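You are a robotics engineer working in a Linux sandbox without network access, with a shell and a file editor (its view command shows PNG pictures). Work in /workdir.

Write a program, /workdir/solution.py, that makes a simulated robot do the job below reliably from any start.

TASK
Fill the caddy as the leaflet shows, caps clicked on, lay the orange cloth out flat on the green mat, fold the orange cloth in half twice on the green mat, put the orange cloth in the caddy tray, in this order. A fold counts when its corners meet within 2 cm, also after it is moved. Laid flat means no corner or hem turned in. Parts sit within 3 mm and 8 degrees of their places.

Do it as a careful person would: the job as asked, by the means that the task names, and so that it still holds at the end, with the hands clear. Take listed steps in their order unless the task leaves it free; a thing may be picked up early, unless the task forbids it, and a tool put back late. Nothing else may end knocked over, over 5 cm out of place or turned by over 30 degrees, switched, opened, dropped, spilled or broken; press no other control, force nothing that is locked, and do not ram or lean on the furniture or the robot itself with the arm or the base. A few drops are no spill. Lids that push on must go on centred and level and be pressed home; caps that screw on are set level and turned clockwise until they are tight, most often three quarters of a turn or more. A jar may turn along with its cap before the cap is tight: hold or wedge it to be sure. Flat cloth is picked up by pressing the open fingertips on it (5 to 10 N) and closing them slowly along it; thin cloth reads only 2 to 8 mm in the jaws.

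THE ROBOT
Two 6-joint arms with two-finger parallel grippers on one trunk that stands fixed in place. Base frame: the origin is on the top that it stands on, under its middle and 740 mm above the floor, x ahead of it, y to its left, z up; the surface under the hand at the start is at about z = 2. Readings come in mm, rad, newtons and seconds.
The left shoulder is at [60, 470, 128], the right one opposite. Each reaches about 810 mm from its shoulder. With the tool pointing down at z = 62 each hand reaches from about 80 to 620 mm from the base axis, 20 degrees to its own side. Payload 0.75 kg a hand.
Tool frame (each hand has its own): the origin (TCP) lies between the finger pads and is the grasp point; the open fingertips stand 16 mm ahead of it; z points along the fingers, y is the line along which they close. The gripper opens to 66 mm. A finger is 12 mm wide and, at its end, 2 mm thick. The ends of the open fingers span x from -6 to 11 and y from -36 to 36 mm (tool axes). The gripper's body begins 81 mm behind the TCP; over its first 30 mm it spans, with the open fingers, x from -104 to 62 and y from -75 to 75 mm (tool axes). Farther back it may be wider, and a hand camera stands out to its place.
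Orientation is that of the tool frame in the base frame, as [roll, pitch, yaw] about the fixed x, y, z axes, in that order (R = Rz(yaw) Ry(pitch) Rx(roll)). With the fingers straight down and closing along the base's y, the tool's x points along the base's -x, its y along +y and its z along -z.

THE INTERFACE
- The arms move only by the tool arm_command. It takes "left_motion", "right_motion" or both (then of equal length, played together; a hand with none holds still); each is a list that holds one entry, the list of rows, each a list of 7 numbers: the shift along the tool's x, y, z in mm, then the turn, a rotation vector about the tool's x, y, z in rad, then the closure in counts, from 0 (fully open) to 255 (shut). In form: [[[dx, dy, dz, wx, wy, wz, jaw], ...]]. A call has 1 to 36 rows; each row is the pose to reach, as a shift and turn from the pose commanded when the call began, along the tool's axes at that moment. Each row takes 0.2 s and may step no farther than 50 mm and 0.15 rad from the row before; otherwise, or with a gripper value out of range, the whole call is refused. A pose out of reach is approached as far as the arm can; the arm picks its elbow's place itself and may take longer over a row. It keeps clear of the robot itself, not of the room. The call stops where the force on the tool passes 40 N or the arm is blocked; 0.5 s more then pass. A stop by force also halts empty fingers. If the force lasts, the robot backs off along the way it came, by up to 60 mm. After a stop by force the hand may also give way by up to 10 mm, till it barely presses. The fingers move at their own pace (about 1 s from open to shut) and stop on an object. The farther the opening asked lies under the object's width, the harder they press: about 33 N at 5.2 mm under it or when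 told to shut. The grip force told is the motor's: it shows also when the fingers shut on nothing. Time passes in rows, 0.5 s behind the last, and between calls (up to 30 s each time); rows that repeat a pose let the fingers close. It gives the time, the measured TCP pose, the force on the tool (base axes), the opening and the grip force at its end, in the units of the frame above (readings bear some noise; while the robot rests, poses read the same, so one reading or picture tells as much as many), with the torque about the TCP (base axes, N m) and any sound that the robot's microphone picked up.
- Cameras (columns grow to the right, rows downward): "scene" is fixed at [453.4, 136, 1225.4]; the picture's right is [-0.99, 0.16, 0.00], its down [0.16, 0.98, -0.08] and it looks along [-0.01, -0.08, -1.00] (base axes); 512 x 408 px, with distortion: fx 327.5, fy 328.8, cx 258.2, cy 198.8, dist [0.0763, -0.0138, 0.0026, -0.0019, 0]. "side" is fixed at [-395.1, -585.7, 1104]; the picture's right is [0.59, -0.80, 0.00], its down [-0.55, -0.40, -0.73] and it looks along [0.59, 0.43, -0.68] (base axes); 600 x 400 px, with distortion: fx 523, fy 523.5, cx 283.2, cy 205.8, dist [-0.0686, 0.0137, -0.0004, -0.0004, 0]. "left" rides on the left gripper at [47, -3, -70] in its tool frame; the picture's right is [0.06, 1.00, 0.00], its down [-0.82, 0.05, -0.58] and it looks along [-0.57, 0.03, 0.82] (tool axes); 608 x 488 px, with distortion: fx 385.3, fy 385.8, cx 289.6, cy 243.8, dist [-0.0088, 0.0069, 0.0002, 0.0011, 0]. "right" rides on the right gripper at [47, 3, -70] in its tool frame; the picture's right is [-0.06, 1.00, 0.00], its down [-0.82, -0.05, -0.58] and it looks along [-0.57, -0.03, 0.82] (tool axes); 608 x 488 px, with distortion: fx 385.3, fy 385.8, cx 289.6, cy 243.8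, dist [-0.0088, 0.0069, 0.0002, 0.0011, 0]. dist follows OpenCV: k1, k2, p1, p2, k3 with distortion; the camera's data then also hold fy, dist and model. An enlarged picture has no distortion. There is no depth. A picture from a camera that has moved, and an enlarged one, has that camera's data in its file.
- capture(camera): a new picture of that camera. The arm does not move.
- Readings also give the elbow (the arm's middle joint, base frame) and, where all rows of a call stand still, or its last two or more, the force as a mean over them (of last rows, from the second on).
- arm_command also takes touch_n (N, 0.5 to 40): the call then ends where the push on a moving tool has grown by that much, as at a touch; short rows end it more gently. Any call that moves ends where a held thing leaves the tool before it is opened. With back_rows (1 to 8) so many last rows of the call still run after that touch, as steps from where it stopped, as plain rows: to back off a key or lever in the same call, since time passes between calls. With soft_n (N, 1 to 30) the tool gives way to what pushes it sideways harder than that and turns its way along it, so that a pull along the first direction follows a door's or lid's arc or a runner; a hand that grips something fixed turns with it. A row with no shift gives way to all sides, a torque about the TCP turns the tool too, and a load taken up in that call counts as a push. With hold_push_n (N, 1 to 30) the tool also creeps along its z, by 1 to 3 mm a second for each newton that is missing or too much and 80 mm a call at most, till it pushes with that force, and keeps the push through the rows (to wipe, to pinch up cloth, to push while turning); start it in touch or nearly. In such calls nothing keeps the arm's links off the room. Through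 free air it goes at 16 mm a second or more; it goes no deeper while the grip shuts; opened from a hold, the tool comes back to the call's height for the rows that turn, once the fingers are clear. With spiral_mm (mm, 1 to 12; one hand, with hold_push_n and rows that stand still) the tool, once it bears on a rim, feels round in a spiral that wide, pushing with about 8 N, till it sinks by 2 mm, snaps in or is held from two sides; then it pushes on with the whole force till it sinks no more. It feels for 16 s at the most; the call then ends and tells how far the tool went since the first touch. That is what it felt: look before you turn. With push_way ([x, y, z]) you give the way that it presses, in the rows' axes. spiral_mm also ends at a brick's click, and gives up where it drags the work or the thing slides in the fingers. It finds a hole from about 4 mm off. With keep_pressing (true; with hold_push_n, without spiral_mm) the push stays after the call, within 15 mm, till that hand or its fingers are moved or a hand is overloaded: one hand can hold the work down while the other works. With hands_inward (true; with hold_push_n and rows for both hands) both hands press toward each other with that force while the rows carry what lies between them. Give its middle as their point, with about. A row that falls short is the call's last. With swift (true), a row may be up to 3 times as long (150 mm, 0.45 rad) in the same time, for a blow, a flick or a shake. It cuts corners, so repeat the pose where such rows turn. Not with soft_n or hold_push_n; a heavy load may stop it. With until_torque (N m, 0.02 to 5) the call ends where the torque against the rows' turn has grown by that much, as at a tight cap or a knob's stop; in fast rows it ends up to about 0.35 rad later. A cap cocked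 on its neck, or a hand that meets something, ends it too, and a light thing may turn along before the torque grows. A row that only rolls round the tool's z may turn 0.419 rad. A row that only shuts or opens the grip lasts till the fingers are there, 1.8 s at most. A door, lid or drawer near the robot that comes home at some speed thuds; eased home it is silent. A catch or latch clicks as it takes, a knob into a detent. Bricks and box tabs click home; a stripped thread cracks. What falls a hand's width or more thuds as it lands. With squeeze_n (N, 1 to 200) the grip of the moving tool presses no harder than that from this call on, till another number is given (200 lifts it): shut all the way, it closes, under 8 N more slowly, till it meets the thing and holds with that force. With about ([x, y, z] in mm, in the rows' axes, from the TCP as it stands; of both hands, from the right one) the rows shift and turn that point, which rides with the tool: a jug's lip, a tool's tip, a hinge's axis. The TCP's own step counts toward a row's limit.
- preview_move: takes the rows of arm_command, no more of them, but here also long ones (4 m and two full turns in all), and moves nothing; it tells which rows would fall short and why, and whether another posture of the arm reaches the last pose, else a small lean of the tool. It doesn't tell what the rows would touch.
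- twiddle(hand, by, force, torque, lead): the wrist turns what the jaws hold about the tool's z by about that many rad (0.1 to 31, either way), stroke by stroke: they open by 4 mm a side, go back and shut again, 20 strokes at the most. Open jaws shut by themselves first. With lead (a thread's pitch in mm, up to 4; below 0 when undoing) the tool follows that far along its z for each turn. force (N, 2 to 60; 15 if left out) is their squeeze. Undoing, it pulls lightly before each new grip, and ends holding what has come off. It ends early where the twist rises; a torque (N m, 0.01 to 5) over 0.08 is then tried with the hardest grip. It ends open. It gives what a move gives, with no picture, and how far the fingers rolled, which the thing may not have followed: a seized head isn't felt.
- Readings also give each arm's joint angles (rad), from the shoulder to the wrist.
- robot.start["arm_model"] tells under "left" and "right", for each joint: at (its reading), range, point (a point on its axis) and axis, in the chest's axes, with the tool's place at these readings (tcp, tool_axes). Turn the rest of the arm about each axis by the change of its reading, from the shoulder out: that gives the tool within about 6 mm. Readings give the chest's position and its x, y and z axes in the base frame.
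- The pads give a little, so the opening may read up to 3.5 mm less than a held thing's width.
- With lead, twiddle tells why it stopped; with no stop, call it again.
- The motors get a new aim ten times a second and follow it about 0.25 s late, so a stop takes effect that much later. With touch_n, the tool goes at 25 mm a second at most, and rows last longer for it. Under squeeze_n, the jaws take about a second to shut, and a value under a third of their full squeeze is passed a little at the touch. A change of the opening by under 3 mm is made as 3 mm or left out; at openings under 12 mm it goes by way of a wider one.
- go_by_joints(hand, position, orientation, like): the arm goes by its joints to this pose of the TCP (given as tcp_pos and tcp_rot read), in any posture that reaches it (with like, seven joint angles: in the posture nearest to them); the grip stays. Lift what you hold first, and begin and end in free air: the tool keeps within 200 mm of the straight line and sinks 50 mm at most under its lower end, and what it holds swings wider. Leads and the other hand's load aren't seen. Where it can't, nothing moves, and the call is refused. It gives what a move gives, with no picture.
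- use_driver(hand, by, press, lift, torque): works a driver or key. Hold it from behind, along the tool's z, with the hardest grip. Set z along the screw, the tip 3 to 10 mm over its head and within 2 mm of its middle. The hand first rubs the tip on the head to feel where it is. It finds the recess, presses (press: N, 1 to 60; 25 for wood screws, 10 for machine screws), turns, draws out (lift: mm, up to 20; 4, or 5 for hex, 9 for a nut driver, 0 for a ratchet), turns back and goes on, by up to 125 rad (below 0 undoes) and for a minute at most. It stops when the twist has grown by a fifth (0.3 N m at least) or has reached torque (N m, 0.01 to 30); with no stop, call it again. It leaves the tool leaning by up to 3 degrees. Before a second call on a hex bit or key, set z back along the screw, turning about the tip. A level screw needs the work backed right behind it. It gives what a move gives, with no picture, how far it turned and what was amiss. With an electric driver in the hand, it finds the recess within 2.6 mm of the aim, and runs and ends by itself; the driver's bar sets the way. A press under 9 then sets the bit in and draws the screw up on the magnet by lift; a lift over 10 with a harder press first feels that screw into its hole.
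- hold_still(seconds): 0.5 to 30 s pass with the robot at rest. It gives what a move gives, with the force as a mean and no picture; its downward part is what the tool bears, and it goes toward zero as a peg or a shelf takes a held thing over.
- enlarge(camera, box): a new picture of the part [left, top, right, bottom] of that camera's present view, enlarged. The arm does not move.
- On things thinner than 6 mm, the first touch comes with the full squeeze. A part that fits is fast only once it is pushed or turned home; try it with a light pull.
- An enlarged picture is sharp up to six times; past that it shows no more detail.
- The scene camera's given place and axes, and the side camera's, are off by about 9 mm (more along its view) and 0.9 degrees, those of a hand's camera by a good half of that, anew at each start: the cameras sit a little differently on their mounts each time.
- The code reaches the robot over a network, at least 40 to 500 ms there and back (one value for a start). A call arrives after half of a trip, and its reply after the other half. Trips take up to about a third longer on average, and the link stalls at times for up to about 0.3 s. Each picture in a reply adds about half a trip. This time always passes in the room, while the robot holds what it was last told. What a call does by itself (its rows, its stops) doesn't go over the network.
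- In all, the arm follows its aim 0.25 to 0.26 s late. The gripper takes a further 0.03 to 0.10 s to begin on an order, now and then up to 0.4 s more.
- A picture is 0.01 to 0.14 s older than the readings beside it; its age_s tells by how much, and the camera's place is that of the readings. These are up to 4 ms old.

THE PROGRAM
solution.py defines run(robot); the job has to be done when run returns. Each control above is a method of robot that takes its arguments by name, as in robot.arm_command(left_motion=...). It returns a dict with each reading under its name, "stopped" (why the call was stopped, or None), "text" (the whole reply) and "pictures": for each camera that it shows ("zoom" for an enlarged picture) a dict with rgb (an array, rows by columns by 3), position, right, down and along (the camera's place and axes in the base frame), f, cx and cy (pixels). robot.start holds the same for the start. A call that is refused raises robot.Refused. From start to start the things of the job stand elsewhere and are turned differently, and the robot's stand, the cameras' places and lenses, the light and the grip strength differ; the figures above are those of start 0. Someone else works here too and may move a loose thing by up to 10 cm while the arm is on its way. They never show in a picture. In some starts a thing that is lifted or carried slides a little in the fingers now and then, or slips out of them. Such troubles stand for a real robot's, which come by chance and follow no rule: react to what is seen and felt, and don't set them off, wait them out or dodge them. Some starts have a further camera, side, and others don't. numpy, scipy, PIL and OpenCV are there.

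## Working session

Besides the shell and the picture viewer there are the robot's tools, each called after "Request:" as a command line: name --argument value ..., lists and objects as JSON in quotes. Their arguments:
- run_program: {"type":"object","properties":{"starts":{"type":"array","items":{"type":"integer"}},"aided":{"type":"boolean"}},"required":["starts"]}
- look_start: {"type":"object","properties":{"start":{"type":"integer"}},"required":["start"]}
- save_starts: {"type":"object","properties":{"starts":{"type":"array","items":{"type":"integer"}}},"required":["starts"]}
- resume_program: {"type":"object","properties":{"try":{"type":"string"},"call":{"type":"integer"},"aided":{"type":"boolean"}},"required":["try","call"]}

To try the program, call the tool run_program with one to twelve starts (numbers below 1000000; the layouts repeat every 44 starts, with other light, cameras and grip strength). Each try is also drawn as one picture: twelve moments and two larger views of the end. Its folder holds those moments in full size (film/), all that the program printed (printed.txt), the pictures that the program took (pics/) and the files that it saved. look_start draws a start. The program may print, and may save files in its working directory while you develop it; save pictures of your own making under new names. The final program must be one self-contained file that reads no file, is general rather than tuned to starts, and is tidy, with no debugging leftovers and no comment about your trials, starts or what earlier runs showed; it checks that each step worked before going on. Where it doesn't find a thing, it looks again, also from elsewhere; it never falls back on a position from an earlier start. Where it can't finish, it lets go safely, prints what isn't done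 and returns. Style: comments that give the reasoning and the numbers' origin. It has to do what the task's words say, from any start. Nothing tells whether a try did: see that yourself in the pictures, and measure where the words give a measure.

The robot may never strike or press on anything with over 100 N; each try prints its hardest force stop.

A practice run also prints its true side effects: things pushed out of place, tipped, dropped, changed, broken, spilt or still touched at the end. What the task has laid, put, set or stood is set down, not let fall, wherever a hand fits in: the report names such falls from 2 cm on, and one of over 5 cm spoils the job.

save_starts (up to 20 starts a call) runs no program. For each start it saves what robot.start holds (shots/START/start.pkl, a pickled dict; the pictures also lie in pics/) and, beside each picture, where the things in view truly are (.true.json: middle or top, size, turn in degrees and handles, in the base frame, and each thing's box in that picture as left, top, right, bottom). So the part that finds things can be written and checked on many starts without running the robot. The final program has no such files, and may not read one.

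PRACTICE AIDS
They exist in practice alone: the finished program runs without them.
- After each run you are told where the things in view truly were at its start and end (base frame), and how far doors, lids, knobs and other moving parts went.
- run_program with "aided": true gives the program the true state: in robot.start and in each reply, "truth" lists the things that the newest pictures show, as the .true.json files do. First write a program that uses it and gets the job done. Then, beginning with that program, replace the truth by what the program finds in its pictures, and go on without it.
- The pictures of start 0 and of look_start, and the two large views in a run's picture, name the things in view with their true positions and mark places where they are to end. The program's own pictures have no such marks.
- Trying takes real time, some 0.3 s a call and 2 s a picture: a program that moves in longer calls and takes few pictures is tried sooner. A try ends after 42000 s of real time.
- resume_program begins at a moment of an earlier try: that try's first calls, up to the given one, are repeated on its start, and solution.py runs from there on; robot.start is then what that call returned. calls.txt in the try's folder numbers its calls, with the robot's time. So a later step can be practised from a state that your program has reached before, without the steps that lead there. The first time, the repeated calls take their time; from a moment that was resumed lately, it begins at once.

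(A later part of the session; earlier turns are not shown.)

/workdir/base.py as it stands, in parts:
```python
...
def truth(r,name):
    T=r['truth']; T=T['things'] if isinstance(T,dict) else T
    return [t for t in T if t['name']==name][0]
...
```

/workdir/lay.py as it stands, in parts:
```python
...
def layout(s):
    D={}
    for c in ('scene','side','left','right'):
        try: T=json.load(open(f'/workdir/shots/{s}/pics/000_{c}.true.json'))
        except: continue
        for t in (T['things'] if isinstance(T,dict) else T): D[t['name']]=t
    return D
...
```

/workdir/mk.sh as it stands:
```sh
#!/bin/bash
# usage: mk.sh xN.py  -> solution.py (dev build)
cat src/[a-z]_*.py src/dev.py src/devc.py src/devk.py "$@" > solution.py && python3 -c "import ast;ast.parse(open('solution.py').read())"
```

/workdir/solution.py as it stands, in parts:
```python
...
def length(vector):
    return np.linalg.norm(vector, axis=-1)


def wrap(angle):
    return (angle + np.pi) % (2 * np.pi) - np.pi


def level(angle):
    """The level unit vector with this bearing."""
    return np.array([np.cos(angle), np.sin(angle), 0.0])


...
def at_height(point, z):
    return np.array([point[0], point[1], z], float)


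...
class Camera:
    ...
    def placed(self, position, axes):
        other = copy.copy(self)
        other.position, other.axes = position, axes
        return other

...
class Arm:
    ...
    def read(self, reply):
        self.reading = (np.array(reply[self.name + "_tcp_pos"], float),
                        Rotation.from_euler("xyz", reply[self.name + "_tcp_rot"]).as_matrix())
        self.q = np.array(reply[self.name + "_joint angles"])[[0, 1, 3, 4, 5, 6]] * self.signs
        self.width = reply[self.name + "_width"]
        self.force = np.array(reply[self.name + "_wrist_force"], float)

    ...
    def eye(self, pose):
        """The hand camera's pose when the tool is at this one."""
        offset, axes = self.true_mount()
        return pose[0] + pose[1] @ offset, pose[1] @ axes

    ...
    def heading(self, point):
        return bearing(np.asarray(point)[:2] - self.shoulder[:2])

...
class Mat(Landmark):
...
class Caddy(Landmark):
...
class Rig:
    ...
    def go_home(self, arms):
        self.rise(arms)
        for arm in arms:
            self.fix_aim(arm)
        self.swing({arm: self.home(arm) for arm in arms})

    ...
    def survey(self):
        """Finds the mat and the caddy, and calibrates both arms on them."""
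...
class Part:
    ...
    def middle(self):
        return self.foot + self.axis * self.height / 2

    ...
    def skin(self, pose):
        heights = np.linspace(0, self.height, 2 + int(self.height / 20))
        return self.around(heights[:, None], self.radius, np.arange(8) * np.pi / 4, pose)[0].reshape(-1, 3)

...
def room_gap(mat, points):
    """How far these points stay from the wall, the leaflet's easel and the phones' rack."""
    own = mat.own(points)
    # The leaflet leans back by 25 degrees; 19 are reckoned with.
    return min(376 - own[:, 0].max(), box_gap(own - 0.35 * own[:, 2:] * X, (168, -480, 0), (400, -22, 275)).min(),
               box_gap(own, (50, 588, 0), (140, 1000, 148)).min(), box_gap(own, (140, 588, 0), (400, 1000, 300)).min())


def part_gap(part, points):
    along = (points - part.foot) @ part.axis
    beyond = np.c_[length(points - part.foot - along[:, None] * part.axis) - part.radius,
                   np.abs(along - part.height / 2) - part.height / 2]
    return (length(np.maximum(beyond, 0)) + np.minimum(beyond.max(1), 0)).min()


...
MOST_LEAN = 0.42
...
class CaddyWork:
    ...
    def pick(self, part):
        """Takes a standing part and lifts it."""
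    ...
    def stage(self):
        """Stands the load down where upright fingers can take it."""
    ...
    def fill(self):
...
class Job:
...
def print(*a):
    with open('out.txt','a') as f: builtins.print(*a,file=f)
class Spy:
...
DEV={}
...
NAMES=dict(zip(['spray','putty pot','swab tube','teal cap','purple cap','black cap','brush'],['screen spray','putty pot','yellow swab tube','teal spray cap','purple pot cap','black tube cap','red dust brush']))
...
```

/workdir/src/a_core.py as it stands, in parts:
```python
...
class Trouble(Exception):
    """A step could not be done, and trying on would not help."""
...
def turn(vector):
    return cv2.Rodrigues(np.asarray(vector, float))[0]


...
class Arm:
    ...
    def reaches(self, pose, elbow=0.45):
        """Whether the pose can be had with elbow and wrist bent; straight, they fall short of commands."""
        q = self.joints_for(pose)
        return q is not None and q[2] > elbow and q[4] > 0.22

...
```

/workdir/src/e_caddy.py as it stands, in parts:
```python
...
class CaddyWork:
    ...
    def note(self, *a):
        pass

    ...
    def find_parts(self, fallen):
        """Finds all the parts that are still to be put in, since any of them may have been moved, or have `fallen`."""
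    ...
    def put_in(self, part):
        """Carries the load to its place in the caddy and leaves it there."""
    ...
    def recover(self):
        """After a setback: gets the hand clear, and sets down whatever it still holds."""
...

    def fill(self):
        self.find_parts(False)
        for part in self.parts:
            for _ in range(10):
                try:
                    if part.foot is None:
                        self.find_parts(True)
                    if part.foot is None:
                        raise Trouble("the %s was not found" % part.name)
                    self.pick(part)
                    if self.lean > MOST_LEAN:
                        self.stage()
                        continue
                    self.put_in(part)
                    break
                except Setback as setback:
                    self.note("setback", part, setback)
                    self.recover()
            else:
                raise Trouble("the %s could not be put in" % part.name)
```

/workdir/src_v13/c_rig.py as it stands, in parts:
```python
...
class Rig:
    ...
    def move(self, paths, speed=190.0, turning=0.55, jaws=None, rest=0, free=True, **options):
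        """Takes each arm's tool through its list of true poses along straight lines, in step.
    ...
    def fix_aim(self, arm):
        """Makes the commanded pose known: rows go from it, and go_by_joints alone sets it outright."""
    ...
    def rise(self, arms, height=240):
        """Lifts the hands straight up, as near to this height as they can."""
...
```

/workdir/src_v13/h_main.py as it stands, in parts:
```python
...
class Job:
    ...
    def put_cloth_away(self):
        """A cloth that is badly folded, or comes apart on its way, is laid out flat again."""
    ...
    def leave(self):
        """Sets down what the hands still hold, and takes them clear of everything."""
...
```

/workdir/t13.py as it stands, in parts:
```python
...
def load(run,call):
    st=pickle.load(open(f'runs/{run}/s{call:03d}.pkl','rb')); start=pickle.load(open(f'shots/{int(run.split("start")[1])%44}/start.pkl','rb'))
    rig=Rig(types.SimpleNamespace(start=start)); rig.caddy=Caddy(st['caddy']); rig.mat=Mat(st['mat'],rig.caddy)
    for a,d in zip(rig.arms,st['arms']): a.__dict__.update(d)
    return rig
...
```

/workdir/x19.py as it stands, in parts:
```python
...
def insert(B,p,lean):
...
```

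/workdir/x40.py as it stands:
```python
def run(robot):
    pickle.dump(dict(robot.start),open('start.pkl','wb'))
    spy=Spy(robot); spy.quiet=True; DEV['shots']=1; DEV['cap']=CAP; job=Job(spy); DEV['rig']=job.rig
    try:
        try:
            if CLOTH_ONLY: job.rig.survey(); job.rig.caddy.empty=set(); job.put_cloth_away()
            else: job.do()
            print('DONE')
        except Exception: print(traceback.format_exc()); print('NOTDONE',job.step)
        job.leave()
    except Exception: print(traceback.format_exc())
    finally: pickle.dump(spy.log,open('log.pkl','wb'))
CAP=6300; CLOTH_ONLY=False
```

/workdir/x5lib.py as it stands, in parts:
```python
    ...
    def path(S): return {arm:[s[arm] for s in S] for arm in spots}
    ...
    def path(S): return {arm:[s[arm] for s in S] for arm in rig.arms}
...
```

```bash
cd /workdir && cat src/g_fold.py src/h_main.py
```

```text
# ---------------------------------------------------------------------------
# Folding the cloth and putting it away.
#
# A cloth that hangs from the line of its fold has its halves level by their own weight, so the
# first fold is made by lifting it there and laying it down from its hems.  A pinch from above takes
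# only the top layer of two; so for the second fold one hand raises the near end by the fold that
# it still holds, the other gets a finger under both corners, and they turn that end over like a page.
# ---------------------------------------------------------------------------

FLAT_LEAN = 1.0  # with the jaws wide open, the gripper's body then just clears the table
SMOOTH_LAYERS = 2.25  # two layers that are clamped smoothly by their faces read less than this


def upper_side(axes):
    """The way from the lower finger to the upper one."""
    return axes[:, 1] * np.sign(axes[2, 1])


def lower_finger_at(point, axes, width):
    return tip_pose(point + (width / 2 + 1) * upper_side(axes), axes)


def lower_finger_of(arm):
    return tip_of(arm) - (arm.width / 2 + 1) * upper_side(arm.pose[1])


class Folding(Flattening):
    def __init__(self, rig):
        super().__init__(rig)
        # Folded once, the cloth lies along the mat's x, where each arm reaches both its ends.
        self.middle = self.mat.world([-22, min(-90 - self.mat.place[1], 10), CLOTH_TOP])
        self.uneven = 0

    def trim(self, arms, within=2.5):
        """Shifts the commands by what the tools lack of their targets; unlike settle() it learns nothing from that."""
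        for _ in range(3):
            rows = {arm: [(arm.forward(arm.goal), arm.aim)] for arm in arms if length(arm.pose[0] - arm.target[0]) > within}
            if not rows:
                return
            for arm in rows:
                arm.aim = (arm.aim[0] + 0.8 * (arm.pose[0] - arm.target[0]), arm.aim[1])
            self.rig.send(rows)

    def shift_and_grip(self, orders):
        """Each hand works its fingers evenly while it goes to a pose; orders are (pose, jaw)."""
        rows = {}
        for arm, (pose, arm.jaw) in orders.items():
            plan = self.rig.rows_for(arm, [between(arm.target or arm.pose, pose, share) for share in np.linspace(0.2, 1, 6)])
            rows[arm], arm.target = [(arm.forward(q), arm.command_for(q)) for q in plan], pose
        self.rig.send(rows, gradually=True)

    def trailing(self, arm, tip, axes, tilt):
        """The pose with the fingers tilted toward the cloth that trails to the right, as far as they can be."""
        for angle in np.arange(tilt, -0.01, -0.05):
            pose = tip_pose(tip, turn(-self.along * angle) @ axes)
            if arm.reaches(pose, 0.7):
                return pose
        return self.eased(arm, tip, turn(-self.along * tilt * (arm is self.rig.left)) @ axes)

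    def fold_first(self, outline):
        """Returns the outline of the cloth folded once.  The left hand still holds the fold's near end."""
        rig, right = self.rig, self.rig.right
        far_left, far_right, near_right, near_left = outline.corners(X)
        near, far = (near_left + near_right) / 2, (far_left + far_right) / 2
        line = unit(far - near)
        spots = {}
        for arm, end, inward in zip(rig.arms, (near, far), (line, -line)):
            tip = outline.edge(end, inward) + 11 * inward
            # Pressing bends the arm so that the finger away from its shoulder rises; that one starts lower.
            spots[arm] = tip, turn(0.007 * np.sign(arm.shoulder[1]) * line) @ needed(self.hand_at(arm, tip, bearing(-line), True))[1]
        # Where the right hand has to lean, it needs room toward the robot.
        self.hover({arm: self.facing(arm, tip - 22 * line * (arm is rig.left), axes) for arm, (tip, axes) in spots.items()})
        for arm, inward in zip(rig.arms, (line, -line)):
            # The close look tells how far the hem is; where its middle is, the corners told better.
            tip, axes = spots[arm]
            spots[arm] = Outline([rig.picture(arm)], tip, 120).edge(tip - 11 * inward, inward, 14) + 11 * inward, axes
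        self.pinch(spots, 33)
        # A ridge that is gathered evenly reads 1.5 to 4.5 mm.  Any other lets one half slip out farther
        # than the other, so it is pushed flat again; only if that keeps happening does it have to do.
        if not all(1.45 < arm.width < 4.5 or (holds(arm) and self.uneven >= 5) for arm in rig.arms):
            self.uneven += 1
            self.slide({arm: (0 * Z, jaw_for(PINCH_WIDTH)) for arm in rig.arms}, PINCH_FORCE)
            self.lift(rig.arms, 110)
            raise Setback("the pinch did not gather the cloth evenly")
        self.lift(rig.arms, 45)
        middle, span = (spots[right][0] + spots[rig.left][0]) / 2, length(spots[right][0] - spots[rig.left][0])
        end, angle = self.middle + 55 * self.left_way, wrap(bearing(self.along) - bearing(line))

        def go(steps, **options):
            rig.move({arm: [self.trailing(arm, at_height(place, z) + side * span / 2 * turn(Z * angle * share) @ line,
                                          tool_axes(bearing(-line) + angle * share), tilt) for place, z, share, tilt in steps]
                      for arm, side in zip(rig.arms, (-1, 1))}, speed=105, free=False, **options)

        # The hems touch down with the hands at 125 mm.  They are brought in at a glancing angle and
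        # then drawn along, so that no corner stays turned under.
        reach = (end[1] + 262)
        steps = [(end - back * self.left_way, z, 1, tilt) for back, z, tilt in
                 ((reach, 158, 0.4), (reach - 10, 134, 0.42), (reach - 80, 114, 0.5), (reach - 172, 34, 0.6), (0, 15, 0.6))]
        go([(middle + 0.15 * (steps[0][0] - middle), 160, 0, 0), ((middle + steps[0][0]) / 2, 165, 0.5, 0.2), steps[0]], rest=3)
        self.note("hang")
        self.check_hold(rig.arms)
        go(steps[1:])
        self.note("laid")
        self.check_hold(rig.arms)
        place, axes = right.pose
        right.target = None
        self.shift_and_grip({right: ((place + 12 * self.left_way, axes), jaw_for(30))})
        self.lift([right], 110)
        views = (rig.view_of(right, self.middle + 25 * self.along, 0, lean, 0, 430, 0.15) for lean in np.arange(0, 0.9, 0.1))
        rig.swing({right: next(pose for pose in views if right.reaches(pose, 0.6))}, jaws={right: 0})
        return Outline([rig.look(right)], self.middle)

    def take_corners(self, corner, along):
        """The right hand gets a finger under the raised end, and clamps both layers near their corner.

        Returns where it holds them, and the tool's axes.
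        """
        rig, right = self.rig, self.rig.right
        inward = np.cross(Z, along)
        # The right hand leans away from the left one throughout: a turn in the cloth's plane would warp it.
        axes = turn(-inward * FLAT_LEAN) @ turn(along * 0.42) @ tool_axes(bearing(along), 0, -np.pi / 2)

        def finger(depth, aside, z):
            return lower_finger_at(at_height(corner + depth * along + aside * inward, z), axes, FULL_WIDTH)

        # There the hem is 45 mm high, midway between the lower finger's shank and the upper one's tip.
        entry = 0.62 * (tip_of(rig.left) - corner) @ inward
        rig.swing({right: finger(-35, -50, 70)}, jaws={right: 0})
        for _ in range(2):
            rig.move({right: [finger(-25, 10, 25), finger(-8, entry, 9)]}, speed=110)
            self.trim([right])
            self.shot("before", right)
            # The lower layer sags inward; the finger has to be well past its hem before it makes for the corners.
            for pose in (finger(38, entry, 7), finger(37, 30, 7)):
                rig.move({right: [pose]}, speed=50, free=False)
                self.trim([right])
                self.shot("slid", right)
            place = at_height(corner + 36 * along + 28 * inward, 21)
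            self.shift_and_grip({right: (tip_pose(place, axes), SHUT)})
            self.shot("clamped", right)
            if HELD < right.width < SMOOTH_LAYERS:
                return place, axes
            self.shift_and_grip({right: (finger(36, 30, 14), 0)})
            rig.move({right: [finger(-25, 30, 14)]}, speed=60, free=False)
        raise Setback("the fingers did not get both corners smoothly")

    def fold_second(self, outline):
        rig, left, right = self.rig, self.rig.left, self.rig.right
        along, inward, _ = outline.box(X)[0].T
        # The raised end comes forward by so much that it doesn't draw the rest along, and toward the
        # corners by so much that its hem stays all but taut.
        fold_start, fold_axes = at_height(tip_of(left) - 18 * inward + 22 * along, 70), left.pose[1]
        left.target = None
        rig.move({left: [tip_pose(fold_start, fold_axes)]}, speed=60, free=False)
        self.trim([left], 5)
        outline = Outline([rig.picture(right)], self.middle)
        far_fold, near_corner = outline.farthest(along + inward), outline.farthest(-along - inward)
        far_corner = outline.squared(along, -inward)
        self.shot("lifted %s" % np.round([far_fold[:2], far_corner[:2], near_corner[:2]]).tolist())
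        corner_start, flat = self.take_corners(near_corner, along)
        overhang, span = (tip_of(right) - near_corner) @ along, length(tip_of(left) - tip_of(right))
        # The hem is taut between the hands, so the rest of its length hangs out beyond the right one.
        # The upper half is left some 7 mm long, since carrying draws it back by as much.
        corner_end = at_height(far_corner - (overhang + 4) * along + np.clip(113 - span, 20, 42) * inward, 15)
        fold_end = at_height(far_fold - 15 * along - 17 * inward, 20)
        paths = {left: [], right: []}
        for share in np.linspace(0, 1, 11)[1:]:
            rise, turned = np.sin(np.pi * share), min(1, 1.6 * share)
            corner = corner_start + share * (corner_end - corner_start) + rise * 82 * Z
            hem = fold_start + share * (fold_end - fold_start) + rise * (62 * Z + 12 * inward) - corner
            # Hands that pulled against each other would spring apart on letting go, and drag the layers along.
            hem *= min(1, (span + 3) / length(hem))
            paths[left].append(self.eased(left, corner + hem, fold_axes @ turn(-Z * np.pi * turned)))
            paths[right].append(self.eased(right, corner, turn(inward * FLAT_LEAN * min(1, 1.3 * share)) @ flat))
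        rig.move(paths, speed=90, turning=0.8, free=False)
        self.trim(rig.arms, 3)
        self.shot("over %s" % np.round([fold_end[:2], corner_end[:2]]).tolist(), right, left)
        self.check_hold(rig.arms)
        # The left hand's lower finger stays between the layers while it opens.  The right hand's
        # near finger stays too, and then strokes the corners down, which stand up in front of it.
        # It has to stay clear of the lying layers, which it would drag along.
        fold_axes, stroking = left.target[1], turn(-inward * 0.2) @ right.target[1]
        corner_end += 4 * Z + 2 * inward
        self.shift_and_grip({left: (lower_finger_at(fold_end, fold_axes, 22), jaw_for(22)),
                             right: (lower_finger_at(corner_end, stroking, 36), jaw_for(36))})
        self.shot("open", right)
        rig.move({left: [lower_finger_at(fold_end + 24 * inward + 8 * Z, fold_axes, 22)],
                  right: [lower_finger_at(corner_end + overhang * along - 16 * inward, stroking, 36)]}, speed=60, free=False)
        self.shot("stroke", right)
        rig.move({left: [(left.target[0] + 16 * inward + 62 * Z, fold_axes)], right: [raised(right.target, 90)]}, speed=80, free=False)
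        self.shot("off", right)
        for arm in rig.arms:
            rig.fix_aim(arm)

    def check_folded(self, outline, size, slack, fill):
        """The outline has to be a full rectangle of this size; a layer that is off makes it larger, or ragged."""
        if not outline.found:
            raise Setback("the cloth is not where it was")
        measured = outline.box(X)[1]
        self.note("box %s fill %.3f hidden %d" % (measured.round(), outline.area / measured.prod(), len(outline.cut)), outline)
        # Should it have to be laid out again, only a corner on its open side is of use.
        self.closed = list(outline.corners(X)[[0, 3] if measured[0] > 200 else [0, 2, 3]])
        if np.any(np.abs(measured - size) > slack) or outline.area < fill * measured.prod():
            raise Setback("the layers of the cloth do not lie on each other")

    def fold_twice(self, outline):
        """Returns the outline of the cloth, folded twice."""
        self.busy = True
        once = self.fold_first(outline)
        # A fold stands up as a loop, and its outer side adds some 6 mm.  Corners that are 2 cm apart
        # leave about 7 % of the rectangle bare.
        self.check_folded(once, (CLOTH_SIDE + 5, CLOTH_SIDE / 2 + 7), 7, 0.93)
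        self.fold_second(once)
        twice = self.find(self.middle + CLOTH_SIDE / 4 * self.along)
        self.check_folded(twice, CLOTH_SIDE / 2, 14, 0.9)
        # No picture shows corners that lie under others, but it is known where they lay before.  Of the
        # 2 cm allowed, 6 mm are left for the first fold, and for how far the second drew them along.
        along, inward, _ = once.box(X)[0].T
        beyond = twice.squared(along, -inward) - once.squared(along, -inward)
        self.note("beyond %s" % beyond[:2].round())
        if length(beyond) > 14.5:
            raise Setback("the corners of the second fold do not meet")
        return twice

    def carry(self, outline):
        """The left hand takes the second fold, which ties all layers together, and tows the cloth into the tray."""
        rig, arm, caddy = self.rig, self.rig.left, self.rig.caddy
        _, _, near_right, near_left = outline.corners(X)
        tail = outline.box(X)[0][:, 0]

        def hand(tail):
            """The fingers close across the fold, the outer one lower.  For the reach's sake they lean along it too."""
            return turn(Z * bearing(tail)) @ turn(-Y * 0.45) @ turn(-X * 0.35 * tail[0] ** 2) @ tool_axes(np.pi / 2)

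        edge = outline.edge((near_right + near_left) / 2, tail)
        for depth in (26, 32, 38):
            self.hover({arm: drawn_back((edge, hand(tail)), 110)})
            edge = Outline([rig.picture(arm)], edge, 120).edge(edge, tail, 20)
            # The outer finger slides on the mat, and pushes the edge up against the inner one, which stays.
            self.touch({arm: (edge + (depth - 8) / 2 * tail + 8 * Z, hand(tail))}, (depth + 8) / 0.9, 4)
            self.shot("down", arm)
            self.slide({arm: ((depth + 8) / 2 * tail, SHUT)}, 4, 11)
            if arm.width > HELD:
                break
            self.lift([arm], 35)
        else:
            raise Setback("the pinch missed the cloth")
        self.shot("pinched", arm)
        self.lift([arm], 10)
        way, tray = caddy.axes[:, 1], caddy.world(TRAY_MIDDLE)
        route = [tip_of(arm)] + [at_height(tray + ahead * way + aside * X, z) for ahead, aside, z in
                                 (((edge - tray) @ way + 25, -42, 18), (-190, -36, 20), (-125, -27, 46), (-70, -20, 46), (20, -10, 32), (59, -9, 14))]
        path = []
        for start, end in zip(route, route[1:]):
            count = 1 + int(length(end - start) / 25)
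            for k in range(count):
                # The hand turns as the cloth does, which follows it like a trailer 150 mm long.
                tail = unit(at_height(150 * tail - (end - start) / count, 0))
                path.append(tip_pose(start + (k + 1) / count * (end - start), hand(tail)))
        rig.move({arm: path}, speed=100, free=False)
        self.trim([arm], 4)
        self.shot("in", arm)
        rig.stay({arm: jaw_for(30)}, rows=3)
        rig.move({arm: [raised(path[-1], 40), raised(path[-1], 130)]}, speed=80, free=False)
        self.shot("off", arm)
        rig.fix_aim(arm)

    def check_in_tray(self):
        caddy = self.rig.caddy
        outline = self.look(caddy.world(TRAY_MIDDLE))
        self.check_folded(outline, CLOTH_SIDE / 2 + 4, 14, 0.925)
        # The two loops add 6 mm to the sides, and a half that has slid by 2 cm adds at least as much again.
        if outline.box(X)[1].sum() > CLOTH_SIDE + 12.5:
            raise Setback("the layers of the cloth have slid on each other")
        out = np.abs(caddy.own(outline.rim) - TRAY_MIDDLE)[:, :2].max()
        self.note("out %.0f" % out)
        if out > TRAY_HALF + 12:
            raise Setback("the cloth lies over the tray's rim")
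        return outline


# ---------------------------------------------------------------------------
# The job.
# ---------------------------------------------------------------------------


class Job:
    STEPS = ["fill the caddy", "lay the cloth out flat", "fold it in half twice", "put it in the tray"]

    def __init__(self, robot):
        self.rig = Rig(robot)
        self.parts, self.cloth, self.step = CaddyWork(self.rig), None, 0

    def do(self):
        self.rig.survey()
        self.parts.fill()
        self.rig.go_home(self.rig.arms)
        self.put_cloth_away()

    def put_cloth_away(self):
        """A cloth that is badly folded, or comes apart on its way, is laid out flat again."""
        cloth = self.cloth = Folding(self.rig)
        around = cloth.mat.world([0, -330, 0])
        while self.step < len(self.STEPS):
            self.step = 1
            outline = cloth.flatten(around)
            cloth.note("flat", outline)
            try:
                self.step, around = 2, cloth.middle
                outline = cloth.fold_twice(outline)
                self.step = 3
                self.parts.look_for_caddy()
                cloth.carry(outline)
                self.parts.look_for_caddy()
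                cloth.check_in_tray()
                self.step = 4
            except Setback as setback:
                cloth.note("setback %s" % setback)
                print("The cloth has to be laid out again: %s." % setback)

    def leave(self):
        """Sets down what the hands still hold, and takes them clear of everything."""
        for _ in range(3):
            try:
                if self.parts.load:
                    self.parts.recover()
                if self.cloth:
                    self.cloth.let_go()
                else:
                    self.rig.go_home(self.rig.arms)
                return
            except Trouble as trouble:
                print("The hands are not yet clear: %s." % trouble)


def run(robot):
    job = Job(robot)
    try:
        job.do()
        print("The job is done.")
    except Exception as trouble:  # Whatever went wrong, the hands still have to let go.
        print("Not done: %s (%s)." % (", ".join(job.STEPS[job.step:]), trouble))
    job.leave()
```

```bash
cd /workdir && ./mk.sh x40.py && cat dry3.py | head -120; echo ------; cat dry10.py | head -60; ls runs/064_start98 runs/064_start98/pics | head -100 | tr '\n' ' '
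```

```text
"""kinematic dry run of the caddy work with perfect arms and sight: python3 dry3.py STARTS [q]"""
import sys,os,types,builtins,pickle,time
sys.path.insert(0,'/workdir'); from lay import layout
src=open('/workdir/solution.py').read(); G={}; exec(src,G); globals().update(G); print=builtins.print
G['print']=print if len(sys.argv)<3 else (lambda *a:print(*a) if any(k in str(a[0]) for k in('Trace','setback','WARN')) else None)
os.makedirs('/tmp/dry',exist_ok=True); os.chdir('/tmp/dry')
def play(self,plans,jaws=None,free=True,**o):
    for arm,plan in plans.items():
        Q=np.array([arm.q]+list(plan)); st=np.abs(np.diff(Q,axis=0)).max(); arm.q=arm.goal=Q[-1]
        if Q[1:,2].min()<.34 or np.abs(Q[1:,4]).min()<.2 or st>.35: print('WARN',arm.name,(arm.pose[0]).round(),'elbow %.2f pitch %.2f step %.2f'%(Q[1:,2].min(),np.abs(Q[1:,4]).min(),st))
    return dict(stopped=None,text='')
def stay(s,jaws,rows=1,**k):
    s.heard.append('snap' if 'hold_push_n' in k else ''); s.left.width=2*CUR['part'].radius-1.5; return dict(stopped=None,text='',heard='snap')
CUR={}; Rig.play=play; Rig.stay=stay; Rig.fix_aim=lambda s,a:None; Rig.picture=lambda s,a:a.lens.placed(*a.eye(a.pose)); Rig.look=Rig.picture
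def fs(part,views,feet): f=tpart(part)[0]; return at_height(f,round(f[2]/2)*2)
G['find_standing']=fs; G['find_well']=lambda c,w,r,cv:w; CaddyWork.spot=lambda s,p,c,r:CUR.update(part=p) or True; CaddyWork.check_load=lambda s,c:None; CaddyWork.look_for_caddy=lambda s:None
nt=CaddyWork.note; O=[]
def note(B,tag,p,*a):
    if tag in('pick','put'): O.append(f"{p.name[:3] if tag=='pick' else '>'}{a[0].lean:.1f}/{a[0].gap:.0f}".replace('0.','.'))
    if tag=='setback': print(tag,p.name,*a)
CaddyWork.note=note
for s in (range(44) if sys.argv[1]=='all' else sys.argv[1].split(',')):
    D=layout(int(s)); my=D['green mat']['top'][1]; st=pickle.load(open(f'/workdir/shots/{s}/start.pkl','rb')); st['truth']=list(D.values()); O.clear(); t=time.time()
    def survey(rig): rig.caddy=Caddy((337,my+320,0)); rig.mat=Mat((374,my,0),rig.caddy); rig.landmarks=[rig.caddy,rig.mat]; rig.go_home(rig.arms)
    Rig.survey=survey; G['run'](types.SimpleNamespace(start=st,Refused=KeyError)); print(s,' '.join(O).replace(' >','>'),f'{time.time()-t:.0f}s')
------
exec(open('/workdir/dry4.py').read().split("if len(sys.argv)==1")[0])
Folding.trim=lambda *a:None; G['holds']=lambda a:a.jaw==255
def sg(self,orders,_=0):
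    self.rig.move({a:[p] for a,(p,j) in orders.items()})
    for a,(p,j) in orders.items(): a.jaw=j
Folding.shift_and_grip=sg
W=[2.]
Arm.width=property(lambda s:W[0],lambda s,v:None)
def note(s,tag,o=None,pair=()):
    S['tag']=tag[:12]
    if tag=='laid': S['poly']=rect(s.middle,X,280,144)
    if tag.startswith('lifted'): W[0]=S['w2']
    if tag.startswith(('nearly','over')): print('  ',tag)
ClothHands.note=note; ClothHands.shot=lambda s,t,*a:note(s,t)
for my in (-40,-140):
  for dx,dy,a,w2 in ((20,32,0,2.),(8,20,.08,2.),(8,20,-.08,2.),(-14,-32,0,2.)):
    rig,w=make(my); print(my,dx,dy,a); W[0]=2.; S['w2']=w2
    S['poly']=rect(w.spot+dx*X+dy*Y,level(a),276,276); S['C']=S['poly'][:120:30]; o=w.look(w.spot)
    def f():
        o2=w.fold_first(o); w.fold_second(o2)
    attempt('fold',f); rig.left.jaw=rig.right.jaw=0
    S['poly']=rect(w.middle+69*X,level(a/3),140,140); o=w.look(w.middle)
    attempt('carry',lambda:w.carry(o))
runs/064_start98: calls.txt film film.png log.pkl out.txt pics printed.txt solution.py start.pkl  runs/064_start98/pics: 000_left.json 000_left.png 000_right.json 000_right.png 000_scene.json 000_scene.png 000_side.json 000_side.png 006_scene.json 006_scene.png 008_left.json 008_left.png 011_left.json 011_left.png 013_left.json 013_left.png 016_left.json 016_left.png 018_left.json 018_left.png 021_left.json 021_left.png 023_left.json 023_left.png 027_right.json 027_right.png 029_right.json 029_right.png 032_right.json 032_right.png 035_right.json 035_right.png 037_right.json 037_right.png 040_right.json 040_right.png 042_right.json 042_right.png 046_left.json 046_left.png 048_left.json 048_left.png 052_left.json 052_left.png 055_left.json 055_left.png 059_left.json 059_left.png 063_left.json 063_left.png 075_left.json 075_left.png 078_left.json 078_left.png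 081_left.json 081_left.png 083_left.json 083_left.png 086_left.json 086_left.png 088_left.json 088_left.png 091_left.json 091_left.png 
```

```bash
cd /workdir && cat > dry11.py <<'E'
"""dry run of lying-part recovery: reach of lying_way / spots for parts lying where they were picked"""
import sys,os,types,builtins,pickle,time
sys.path.insert(0,'/workdir'); from lay import layout
src=open('/workdir/solution.py').read(); G={}; exec(src,G); globals().update(G); print=builtins.print
G['print']=print
os.makedirs('/tmp/dry',exist_ok=True); os.chdir('/tmp/dry')
W=[]
def play(self,plans,jaws=None,free=True,**o):
    for arm,plan in plans.items():
        Q=np.array([arm.q]+list(plan)); st=np.abs(np.diff(Q,axis=0)).max(); arm.q=arm.goal=Q[-1]
        if Q[1:,2].min()<.34 or np.abs(Q[1:,4]).min()<.2 or st>.35: W.append('WARN(%.2f %.2f %.2f)'%(Q[1:,2].min(),np.abs(Q[1:,4]).min(),st))
    return dict(stopped=None,text='')
def stay(s,jaws,rows=1,**k):
    s.left.width=2*CUR['part'].radius-1.5; return dict(stopped=None,text='',heard='snap')
CUR={}; Rig.play=play; Rig.stay=stay; Rig.fix_aim=lambda s,a:None; Rig.picture=lambda s,a:a.lens.placed(*a.eye(a.pose)); Rig.look=Rig.picture
CaddyWork.spot=lambda s,p,c,r:CUR.update(part=p) or True; CaddyWork.check_load=lambda s,c:None
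CaddyWork.note=lambda *a:None
rng=np.random.default_rng(int(sys.argv[2]) if len(sys.argv)>2 else 0); res={}
for s in map(int,sys.argv[1].split(',')):
  D=layout(s); my=D['green mat']['top'][1]; st=pickle.load(open(f'/workdir/shots/{s}/start.pkl','rb'))
  for k in (0,1,2,6):
    rig=Rig(types.SimpleNamespace(start=st,Refused=KeyError)); rig.caddy=Caddy((337,my+320,0)); rig.mat=Mat((374,my,0),rig.caddy); rig.go_home(rig.arms)
    B=CaddyWork(rig)
    for n,p in enumerate(B.parts):
        if n>=k: c=np.array(D[NAMES[p.name]]['centre'],float); p.foot=at_height(c,round((c[2]-p.height/2)/2)*2)
    p=B.parts[k]; f0=p.foot.copy()
    for _ in range(50):
        a=rng.uniform(-np.pi,np.pi); p.axis=level(a); p.foot=f0+p.radius*(Z+p.axis)+rng.normal(0,8,3)*[1,1,0]
        if all(part_gap(o,p.skin((p.foot,p.axis))).min()>0 for o in B.parts if o is not p and o.foot is not None) and room_gap(rig.mat,p.skin((p.foot,p.axis)))>0: break
    t=time.time(); W.clear(); O=[]; m=p.middle.round()[:2]
    try:
        for _ in range(5):
            B.pick(p); O.append('%.2f'%B.lean)
            if B.lean<=MOST_LEAN: O.append('ok'); break
            B.stage(); O.append('L' if p.lies else 'S')
    except Trouble as e: O.append(str(e))
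    res[O[-1][:20]]=res.get(O[-1][:20],0)+1
    print(s,p.name,m,'r=%.0f'%length(m-rig.left.shoulder[:2]),'rel %.1f'%wrap(a-rig.left.heading(m)),O,W[:2],'%.0fs'%(time.time()-t))
print(res)
E
timeout 550 python3 dry11.py 0,1,2,3,4,5 2>&1 | tail -40 | cut -c1-220
```

```text
0 spray [559. 257.] r=543 rel 1.3 ['4.11', 'L', '0.95', 'S', '0.00', 'ok'] [] 3s
0 putty pot [620.  78.] r=684 rel 0.9 ['2.47', 'L', '0.95', 'S', '0.00', 'ok'] [] 2s
0 swab tube [588. 340.] r=544 rel 2.5 ['0.95', 'S', '0.00', 'ok'] [] 1s
0 brush [502. 329.] r=464 rel 2.6 ['0.95', 'S', '0.00', 'ok'] [] 0s
1 spray [524. 192.] r=541 rel -2.4 ['the hand cannot get at the spray'] [] 7s
1 putty pot [552. 408.] r=496 rel 0.9 ['1.57', 'L', '0.95', 'S', '0.00', 'ok'] [] 3s
1 swab tube [677. 335.] r=632 rel 1.4 ['1.57', 'L', '0.95', 'S', '0.00', 'ok'] [] 1s
1 brush [493. 189.] r=516 rel -1.7 ['4.41', 'L', '0.95', 'S', '0.00', 'ok'] [] 1s
2 spray [701. 278.] r=669 rel -0.4 ['4.26', 'L', '0.95', 'S', '0.00', 'ok'] [] 2s
2 putty pot [475. 467.] r=415 rel -2.6 ['0.95', 'S', '0.00', 'ok'] [] 2s
2 swab tube [478. 329.] r=441 rel 2.7 ['the hand cannot get at the swab tube'] [] 4s
2 brush [692. 204.] r=686 rel -0.2 ['2.17', 'L', '0.95', 'S', '0.00', 'ok'] [] 0s
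3 spray [673. 194.] r=672 rel -0.8 ['2.32', 'L', '0.95', 'S', '0.00', 'ok'] [] 1s
3 putty pot [594. 328.] r=553 rel -0.6 ['1.57', 'L', '0.95', 'S', '0.00', 'ok'] [] 3s
3 swab tube [559. 311.] r=524 rel -0.1 ['1.57', 'L', '0.95', 'S', '0.00', 'ok'] [] 1s
3 brush [467. 386.] r=416 rel 3.0 ['the hand cannot get at the brush'] [] 1s
4 spray [611. 298.] r=577 rel 1.6 ['2.17', 'L', '0.95', 'S', '0.00', 'ok'] [] 3s
4 putty pot [646. 290.] r=613 rel 3.0 ['4.86', 'L', '0.95', 'S', '0.00', 'ok'] [] 2s
4 swab tube [411. 418.] r=355 rel -3.1 ['4.71', 'L', '0.95', 'S', '0.00', 'ok'] [] 1s
4 brush [520. 336.] r=479 rel 2.7 ['0.95', 'S', '0.00', 'ok'] [] 0s
5 spray [578. 478.] r=518 rel -0.4 ['1.27', 'L', '0.95', 'S', '0.00', 'ok'] [] 3s
5 putty pot [579. 357.] r=531 rel 0.9 ['1.57', 'L', '0.95', 'S', '0.00', 'ok'] [] 3s
5 swab tube [515. 281.] r=493 rel 2.0 ['0.95', 'S', '0.00', 'ok'] [] 1s
5 brush [556. 322.] r=518 rel 2.4 ['0.95', 'S', '0.00', 'ok'] [] 0s
{'ok': 21, 'the hand cannot get ': 3}
```

```bash
cd /workdir && sed -i "s/def fs(part,views,feet): f=tpart(part)\[0\]; return at_height(f,round(f\[2\]\/2)\*2)/def fs(part,views,feet,lying): f=tpart(part)[0]; return (1-lying,at_height(f,round(f[2]\/2)*2),Z)/; s/G\['find_standing'\]/G['find_part']/" dry3.py && (timeout 250 python3 dry3.py 3,10,38 q 2>&1 | grep -v "^ \|^$" | cut -c1-200 | head -30); timeout 250 python3 dry10.py 2>&1 | cut -c1-200 | head -50
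```

```text
Traceback (most recent call last):
AttributeError: 'Camera' object has no attribute 'fingers'
3 spr.4/15>.4/20 put.0/24>.0/8 swa.0/21>.0/20 tea.5/10 tea.0/33>.0/34 pur.6/40 pur.0/30>.0/12 bla.7/11 bla.0/33>.0/49 bru.0/21>.0/13 4s
Traceback (most recent call last):
AttributeError: 'Camera' object has no attribute 'fingers'
10 spr.4/11>.4/20 put1.0/17 put.0/39>.0/8 swa.0/10>.0/20 tea.0/27>.0/35 pur.1/25>.1/12 bla.0/14>.0/49 bru.4/55>.4/12 3s
Traceback (most recent call last):
AttributeError: 'Camera' object has no attribute 'fingers'
38 spr.6/28 spr.2/47>.2/20 put.1/25>.1/8 swa.0/19>.0/20 tea.7/11 tea.1/24>.1/35 pur.6/11 pur.1/24>.1/11 bla.8/23 bla.1/24>.1/49 bru.0/15>.0/14 3s
-40 20 32 0
  HANDS fold 9
   over [[476.0, -34.0], [453.0, -141.0]]
-40 8 20 0.08
   over [[476.0, -34.0], [453.0, -141.0]]
-40 8 20 -0.08
   over [[476.0, -34.0], [453.0, -141.0]]
-40 -14 -32 0
   over [[476.0, -34.0], [453.0, -141.0]]
-140 20 32 0
   over [[477.0, -75.0], [453.0, -182.0]]
-140 8 20 0.08
   over [[477.0, -75.0], [453.0, -182.0]]
-140 8 20 -0.08
   over [[477.0, -75.0], [453.0, -182.0]]
-140 -14 -32 0
  WARN fold left [ 205. -114.   47.] elbow 0.42 pitch 1.51 step 0.16 gap 159
  WARN fold left [ 205. -114.   21.] elbow 0.46 pitch 1.51 step 0.04 gap 144
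   over [[477.0, -75.0], [453.0, -182.0]]
```

```bash
cd /workdir && sed -n 1,80p runs/064_start98/out.txt | cut -c1-200 | tail -32; cat runs/064_start98/pics/063_left.json | head -c 600
```

```text
  #26 sight right n=66 share=1.00 tip moved [ 0.1  1.1 -0.5] rot 0.33
  #28 sight right n=184 share=1.00 tip moved [-2.4  0.4  0.3] rot 0.38
  #30 sight right n=97 share=1.00 tip moved [-0.4 -0.7  0.5] rot 0.09
  #32 sight right n=214 share=1.00 tip moved [-0.6  0.8 -0.5] rot 0.27
  #34 sight right n=87 share=1.00 tip moved [ 0.2 -0.1 -0.1] rot 0.04
  #37 no sighting left
  #39 no sighting left
#39 t=61.9 found None [('spr', 1.1), ('put', 1.7), ('swa', 0.9), ('tea', 0.9), ('pur', 0.5), ('bla', 0.9), ('bru', 0.9)]
#39 T=61.9 PICK SPRAY [664.7 255.3  -0. ] lean 0.35 head -0.34 gap 10.2
   #42 t=70.2 spot spray moved [-0.18 -0.05 -0.36] vs true [ 0.7  0.7 -0.4] 0 213 0.92
   #45 t=73.5 spot spray moved [ 0.04 -0.13  0.69] vs true [0.7 0.5 0.3] 0 248 0.84
   #48 t=76.3 spot spray moved [-0.33  0.21  0.18] vs true [0.4 0.7 0.5] 0 253 0.86
   #51 t=79.2 spot spray moved [-0.08  0.07 -0.02] vs true [0.3 0.8 0.5] 0 246 0.84
     #55 TEXT stopped in row 7 (left hand): the held thing left the tool; the commanded pose is now the measured one
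#55 t=86.1 setback spray a move was stopped: stopped in row 7 (left hand): the held thing left the tool; the commanded pose is now the measured one
  #61 no sighting left
  #63 no sighting left
  #65 no sighting left
  #67 sight left n=85 share=1.00 tip moved [ 0.2 -0.9 -0. ] rot 0.08
  #69 no sighting left
  #71 sight left n=161 share=1.00 tip moved [ 0.1 -0.1  0.5] rot 0.08
  #73 sight left n=116 share=1.00 tip moved [-0.4  0.   0.4] rot 0.06
#73 t=122.3 found None [('spr', None), ('put', 2.0), ('swa', 0.9), ('tea', 1.0), ('pur', 0.3), ('bla', 0.8), ('bru', 0.8)]
Traceback (most recent call last):
  File "solution.py", line 2926, in run
    if caddy: job.parts.fill()
              ~~~~~~~~~~~~~~^^
  File "solution.py", line 1706, in fill
    raise Trouble("the %s was not found" % part.name)
<run_path>.Trouble: the spray was not found

NOTDONE 0
{"position": [599.5, 276.7, 101.9], "right": [0.3147, 0.9492, 0.005], "down": [0.552, -0.1873, 0.8125], "along": [0.7721, -0.253, -0.5829], "f": 385.3, "cx": 289.6, "cy": 243.8, "fy": 385.8, "dist": [-0.0088, 0.0069, 0.0002, 0.0011, 0], "model": "radial", "age_s": 0.047}
```

```bash
cd /workdir && cat > replay.py <<'E'
"""replay.py RUNDIR: feeds a try's logged replies to the current dev build (caddy part), until they run out"""
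import sys,os,types,builtins,pickle,time,glob,json
d='/workdir/runs/'+sys.argv[1]
src=open('/workdir/solution.py').read(); G={}; exec(src,G); globals().update(G); print=builtins.print; G['print']=print
os.makedirs('/tmp/dry',exist_ok=True); os.chdir('/tmp/dry')
log=pickle.load(open(d+'/log.pkl','rb')); pics=[f for f in sorted(glob.glob(d+'/pics/*.png')) if '/000_' not in f]
class End(Exception): pass
class Fake:
    start=pickle.load(open(d+'/start.pkl','rb')); Refused=KeyError; i=0; p=0
    def __getattr__(s,k):
        def g(**kw):
            if s.i>=len(log) or log[s.i]['call']!=k: raise End((s.i,k))
            r=dict(log[s.i]); s.i+=1
            if k in('capture','enlarge'):
                f=pics[s.p]; s.p+=1; j=json.load(open(f[:-3]+'json')); j['rgb']=cv2.imread(f)[...,::-1].copy(); r['pictures']={kw['camera']:j}
            return r
        return g
spy=Spy(Fake()); spy.quiet=True; job=Job(spy); DEV['rig']=job.rig
_fp=G['find_part']
def fp(part,views,spots,lying):
    t=time.time(); r=_fp(part,views,spots,lying); print('   find',part.name,lying,len(views),'%.2f'%r[0],r[1],r[2]*10,'%.1fs'%(time.time()-t)); return r
G['find_part']=fp
try: job.rig.survey(); job.parts.fill()
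except End as e: print('end',e)
print(spy.truth['screen spray'])
E
timeout 500 python3 replay.py 064_start98 2>&1 | grep -v "sight" | cut -c1-220 | tail -40
```

```text
   find putty pot False 2 0.61 [628.9 -14.7  -0. ] [ 0.  0. 10.] 0.4s
   find spray False 2 0.82 [664.7 255.3  -0. ] [ 0.  0. 10.] 0.6s
   find swab tube False 2 0.68 [580.2 417.6  -0. ] [ 0.  0. 10.] 0.2s
   find brush False 2 0.82 [583.8 104.6  -0. ] [ 0.  0. 10.] 0.5s
   find purple cap False 2 0.88 [540.7 168.2  -0. ] [ 0.  0. 10.] 0.7s
   find teal cap False 2 0.78 [546.2 274.4  -0. ] [ 0.  0. 10.] 0.3s
   find black cap False 2 0.80 [478.  415.6  -0. ] [ 0.  0. 10.] 0.3s
#39 t=61.9 found None [('spr', 1.1), ('put', 1.7), ('swa', 0.9), ('tea', 0.9), ('pur', 0.5), ('bla', 0.9), ('bru', 0.9)]
#39 T=61.9 PICK SPRAY [664.7 255.3  -0. ] lean 0.35 head -0.34 gap 10.2
   #42 t=70.2 spot spray moved [-0.18 -0.05 -0.36] vs true [ 0.7  0.7 -0.4] 0 213 0.92
   #45 t=73.5 spot spray moved [ 0.04 -0.13  0.69] vs true [0.7 0.5 0.3] 0 248 0.84
   #48 t=76.3 spot spray moved [-0.33  0.21  0.18] vs true [0.4 0.7 0.5] 0 253 0.86
   #51 t=79.2 spot spray moved [-0.08  0.07 -0.02] vs true [0.3 0.8 0.5] 0 246 0.84
     #55 TEXT stopped in row 7 (left hand): the held thing left the tool; the commanded pose is now the measured one
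#55 t=86.1 setback spray a move was stopped: stopped in row 7 (left hand): the held thing left the tool; the commanded pose is now the measured one
   find putty pot False 2 0.62 [629.2 -15.   -0. ] [ 0.  0. 10.] 0.4s
   find putty pot True 2 0.00 None [ 0.  0. 10.] 2.1s
   find spray False 2 0.00 None [ 0.  0. 10.] 0.8s
   find spray True 2 0.89 [607.5 247.2  15.4] [-8.7 -4.9  0. ] 2.1s
   find swab tube False 2 0.67 [579.8 417.6  -0. ] [ 0.  0. 10.] 0.1s
   find swab tube True 2 0.20 [611.7 423.9   9.2] [-9.8 -2.1  0. ] 1.6s
   find brush False 2 0.79 [584.1 104.4   0. ] [ 0.  0. 10.] 0.5s
   find brush True 2 0.43 [569.6 112.6   7.5] [ 8.6 -5.1  0. ] 4.0s
   find purple cap False 2 0.88 [540.9 168.   -0. ] [ 0.  0. 10.] 0.5s
   find teal cap False 2 0.78 [545.8 274.6  -0. ] [ 0.  0. 10.] 0.3s
   find black cap False 2 0.79 [477.9 415.6  -0. ] [ 0.  0. 10.] 0.3s
#63 t=96.8 found None [('spr', 63.2), ('put', 2.0), ('swa', 0.9), ('tea', 1.0), ('pur', 0.3), ('bla', 0.8), ('bru', 0.8)]
#63 T=96.8 PICK SPRAY [607.5 247.2  15.4] lean 0.62 head 0.51 gap 4.9
end (64, 'arm_command')
{'name': 'screen spray', 'centre': [567.0, 224.0, 15.0], 'size': [30.0, 30.0, 90.0], 'yaw': -61.0, 'tilt': 90, 'foot_top_z': [-3.0, 34.0]}
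```

```bash
cd /workdir && python3 - <<'E'
import sys; sys.path.insert(0,'/workdir')
from ed import sub,cut
s=open('src/e_caddy.py').read()
i=s.index('    def fill(self):')
s=s[:i]+'''    def stow(self, part):
        """Brings one part to its place, from wherever it stands or has fallen to."""
        for _ in range(10):
            try:
                if part.foot is None:
                    self.find_parts(True)
                if part.foot is None:
                    raise Trouble("the %s was not found" % part.name)
                self.pick(part)
                if self.lean <= MOST_LEAN:
                    self.put_in(part)
                    return
                self.stage()
            except Setback as setback:
                self.note("setback", part, setback)
                self.recover()
        raise Trouble("the %s could not be put in" % part.name)

    def fill(self):
        self.find_parts(False)
        for part in self.parts:
            self.stow(part)
'''
open('src/e_caddy.py','w').write(s)
E
cat > x43.py <<'E'
def run(robot):
    pickle.dump(dict(robot.start),open('start.pkl','wb'))
    spy=Spy(robot); spy.quiet=True; DEV['shots']=1; DEV['cap']=CAP; job=Job(spy); DEV['rig']=rig=job.rig
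    T=spy.truth.get('screen spray'); own=T and length(np.array(T['centre'][:2])-[661,254])<3
    h=int(abs(robot.start['right_tcp_pos'][0]*10+robot.start['left_tcp_pos'][1]*10)); B=job.parts; arm=rig.left
    try:
        try:
            rig.survey()
            try:
                B.find_parts(False); part=B.parts[0 if own else (0,2,6,1)[h%4]]
                if not own:
                    B.pick(part); p=arm.pose; pose=(p[0]-35*Z,turn(level(arm.heading(p[0])+(0,np.pi)[h//4%2])*0.6)@p[1])
                    if arm.reaches(pose): rig.move({arm:[pose]})
                    rig.stay({arm:0},rows=8); B.load=None; rig.rise([arm],200); rig.fix_aim(arm); print('DROPPED',part.name,spy.truth[NAMES[part.name]])
                B.stow(part); print('STOWED',part.name,spy.truth[NAMES[part.name]],'w=%.0f'%(time.time()-spy.t0))
            except Exception:
                print(traceback.format_exc()); print('NOTSTOWED'); job.leave()
            rig.go_home(rig.arms); rig.caddy.empty=set(); job.put_cloth_away()
            print('DONE')
        except Exception: print(traceback.format_exc()); print('NOTDONE',job.step)
        job.leave()
    except Exception: print(traceback.format_exc())
    finally: pickle.dump(spy.log,open('log.pkl','wb'))
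CAP=3300
E
./mk.sh x43.py && rm -rf src_v14 && cp -r src src_v14 && python3 - <<'E'
import pickle,numpy as np
from lay import layout
for s in (69,72,73,78,80,83,86,87,90,91,92,93,94,95,96,97):
    st=pickle.load(open(f'shots/{s%44}/start.pkl','rb')); h=int(abs(st['right_tcp_pos'][0]*10+st['left_tcp_pos'][1]*10)); D=layout(s%44)
    print(s,s%44,h%4,D['green mat']['top'][1],D['screen spray']['centre'])
E
python3 f3.py 063 064 2>&1 | head -50 | cut -c1-200
```

```text
69 25 2 -40.0 [523.0, 353.0, 45.0]
72 28 1 -40.0 [592.0, 451.0, 45.0]
73 29 1 -40.0 [554.0, 343.0, 45.0]
78 34 2 -40.0 [516.0, 246.0, 45.0]
80 36 3 -40.0 [618.0, 164.0, 45.0]
83 39 1 -40.0 [449.0, 507.0, 45.0]
86 42 3 -40.0 [508.0, 270.0, 45.0]
87 43 2 -40.0 [512.0, 368.0, 45.0]
90 2 2 -40.0 [657.0, 304.0, 45.0]
91 3 2 -40.0 [657.0, 239.0, 45.0]
92 4 0 -40.0 [591.0, 235.0, 45.0]
93 5 3 -40.0 [532.0, 505.0, 45.0]
94 6 0 -40.0 [626.0, 192.0, 45.0]
95 7 2 -40.0 [516.0, 224.0, 45.0]
96 8 3 -40.0 [603.0, 230.0, 45.0]
97 9 3 -40.0 [560.0, 211.0, 45.0]
063:43  F1 far 12 -13 near  0   1 M  39[ 13 -14  3| 39  -6  3| 35 -12  3] T  36[ 16  -6  5| 36   4  5| 30  -3  5]
063:49  F1 far -6  -1 near  1   0 M  14[  0   0  4| 14   0  3|  3  -7  6]
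063:50  F1 far  4  -6 near  4   3 M  20[  6  -4  5| 11  -7 15| 10 -10 17] T   7[  2  -1 10|  1  -2 13|  2  -5 13]
063:51  F1 far-11   0 near -3  20 M  43[ -6   0  5| 25  30  3| 15   5  7]
063:52  F1 far -3   0 near  1  -1 M   9[  3   3  3|  8   2  3|  7  -5  3]
063:52  F1 far -3  -3 near -4   2 M  16[ -3  -2  3| 11 -10  3|  4 -12 12]
063:55  F1 far  5  -4 near  4   2 M  15[  6  -3  3| 14  -4  3| 13  -6  8] T   5[  3   1  5|  4   1  7|  2  -2  9]
063:57  F1 far  0   0 near  4  -1 M  10[  3   0  9|  5  -6 12|  3   2 11] T  17[  1   2 14|  1  -1 17|-13   7 11]
063:59  F1 far -2  -1 near  6   5 M  19[ -1   0  4| 15  10  3| 14   3  6] T  24[ -1   2  6| -1  23  8| -1  20 11]
063:60  F1 far -9  -3 near -3   4 M  29[ -8  -9  3|  2  -9  3|-18 -16 19] T  34[ -5 -10  6| -3  -4  6|-23 -19 21]
063:61  F1 far -8   0 near -7   0 M  24[  0  -1  5| 15 -18  3| -3 -14 18]
063:61  F1 far -4   0 near  1   2 M  26[ -1  -1  3| 20 -11  3| 21 -14  7]
063:77  F1 far -4   0 near  1   0 M   9[  0   1  3|  7  -3  3|  7   0  8] T   7[  1   2  6|  1   4  6| -2   5 10]
064:49  F1 far -3  -1 near  1   1 M  12[ -2  -1  4|  8  -2  3|  2  -8 11] T  16[ -1   1  7|  0   4  7|-10  -8  9]
064:59  F1 far -3  -4 near  3  -1 M  26[  1  -3  3|  3 -19  3|-10 -24  3]
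064:60  F1 far  3  -2 near  5   4 M  10[  4  -1  3|  2  -3  7| -2  -6  9] T  16[  4   2  5|  0  -1  9| -9  -8 10]
064:65  F1 far  0  -2 near  6   0 M  33[  2  -2  4|-11 -25  3|-16 -29  3]
064:68  F1 far -3 -17 near -3   2 M  26[ -5 -16  4|  5 -12  3|-14 -19 16] T  33[ -1 -15  7| -1 -11  8|-20 -25 17]
```

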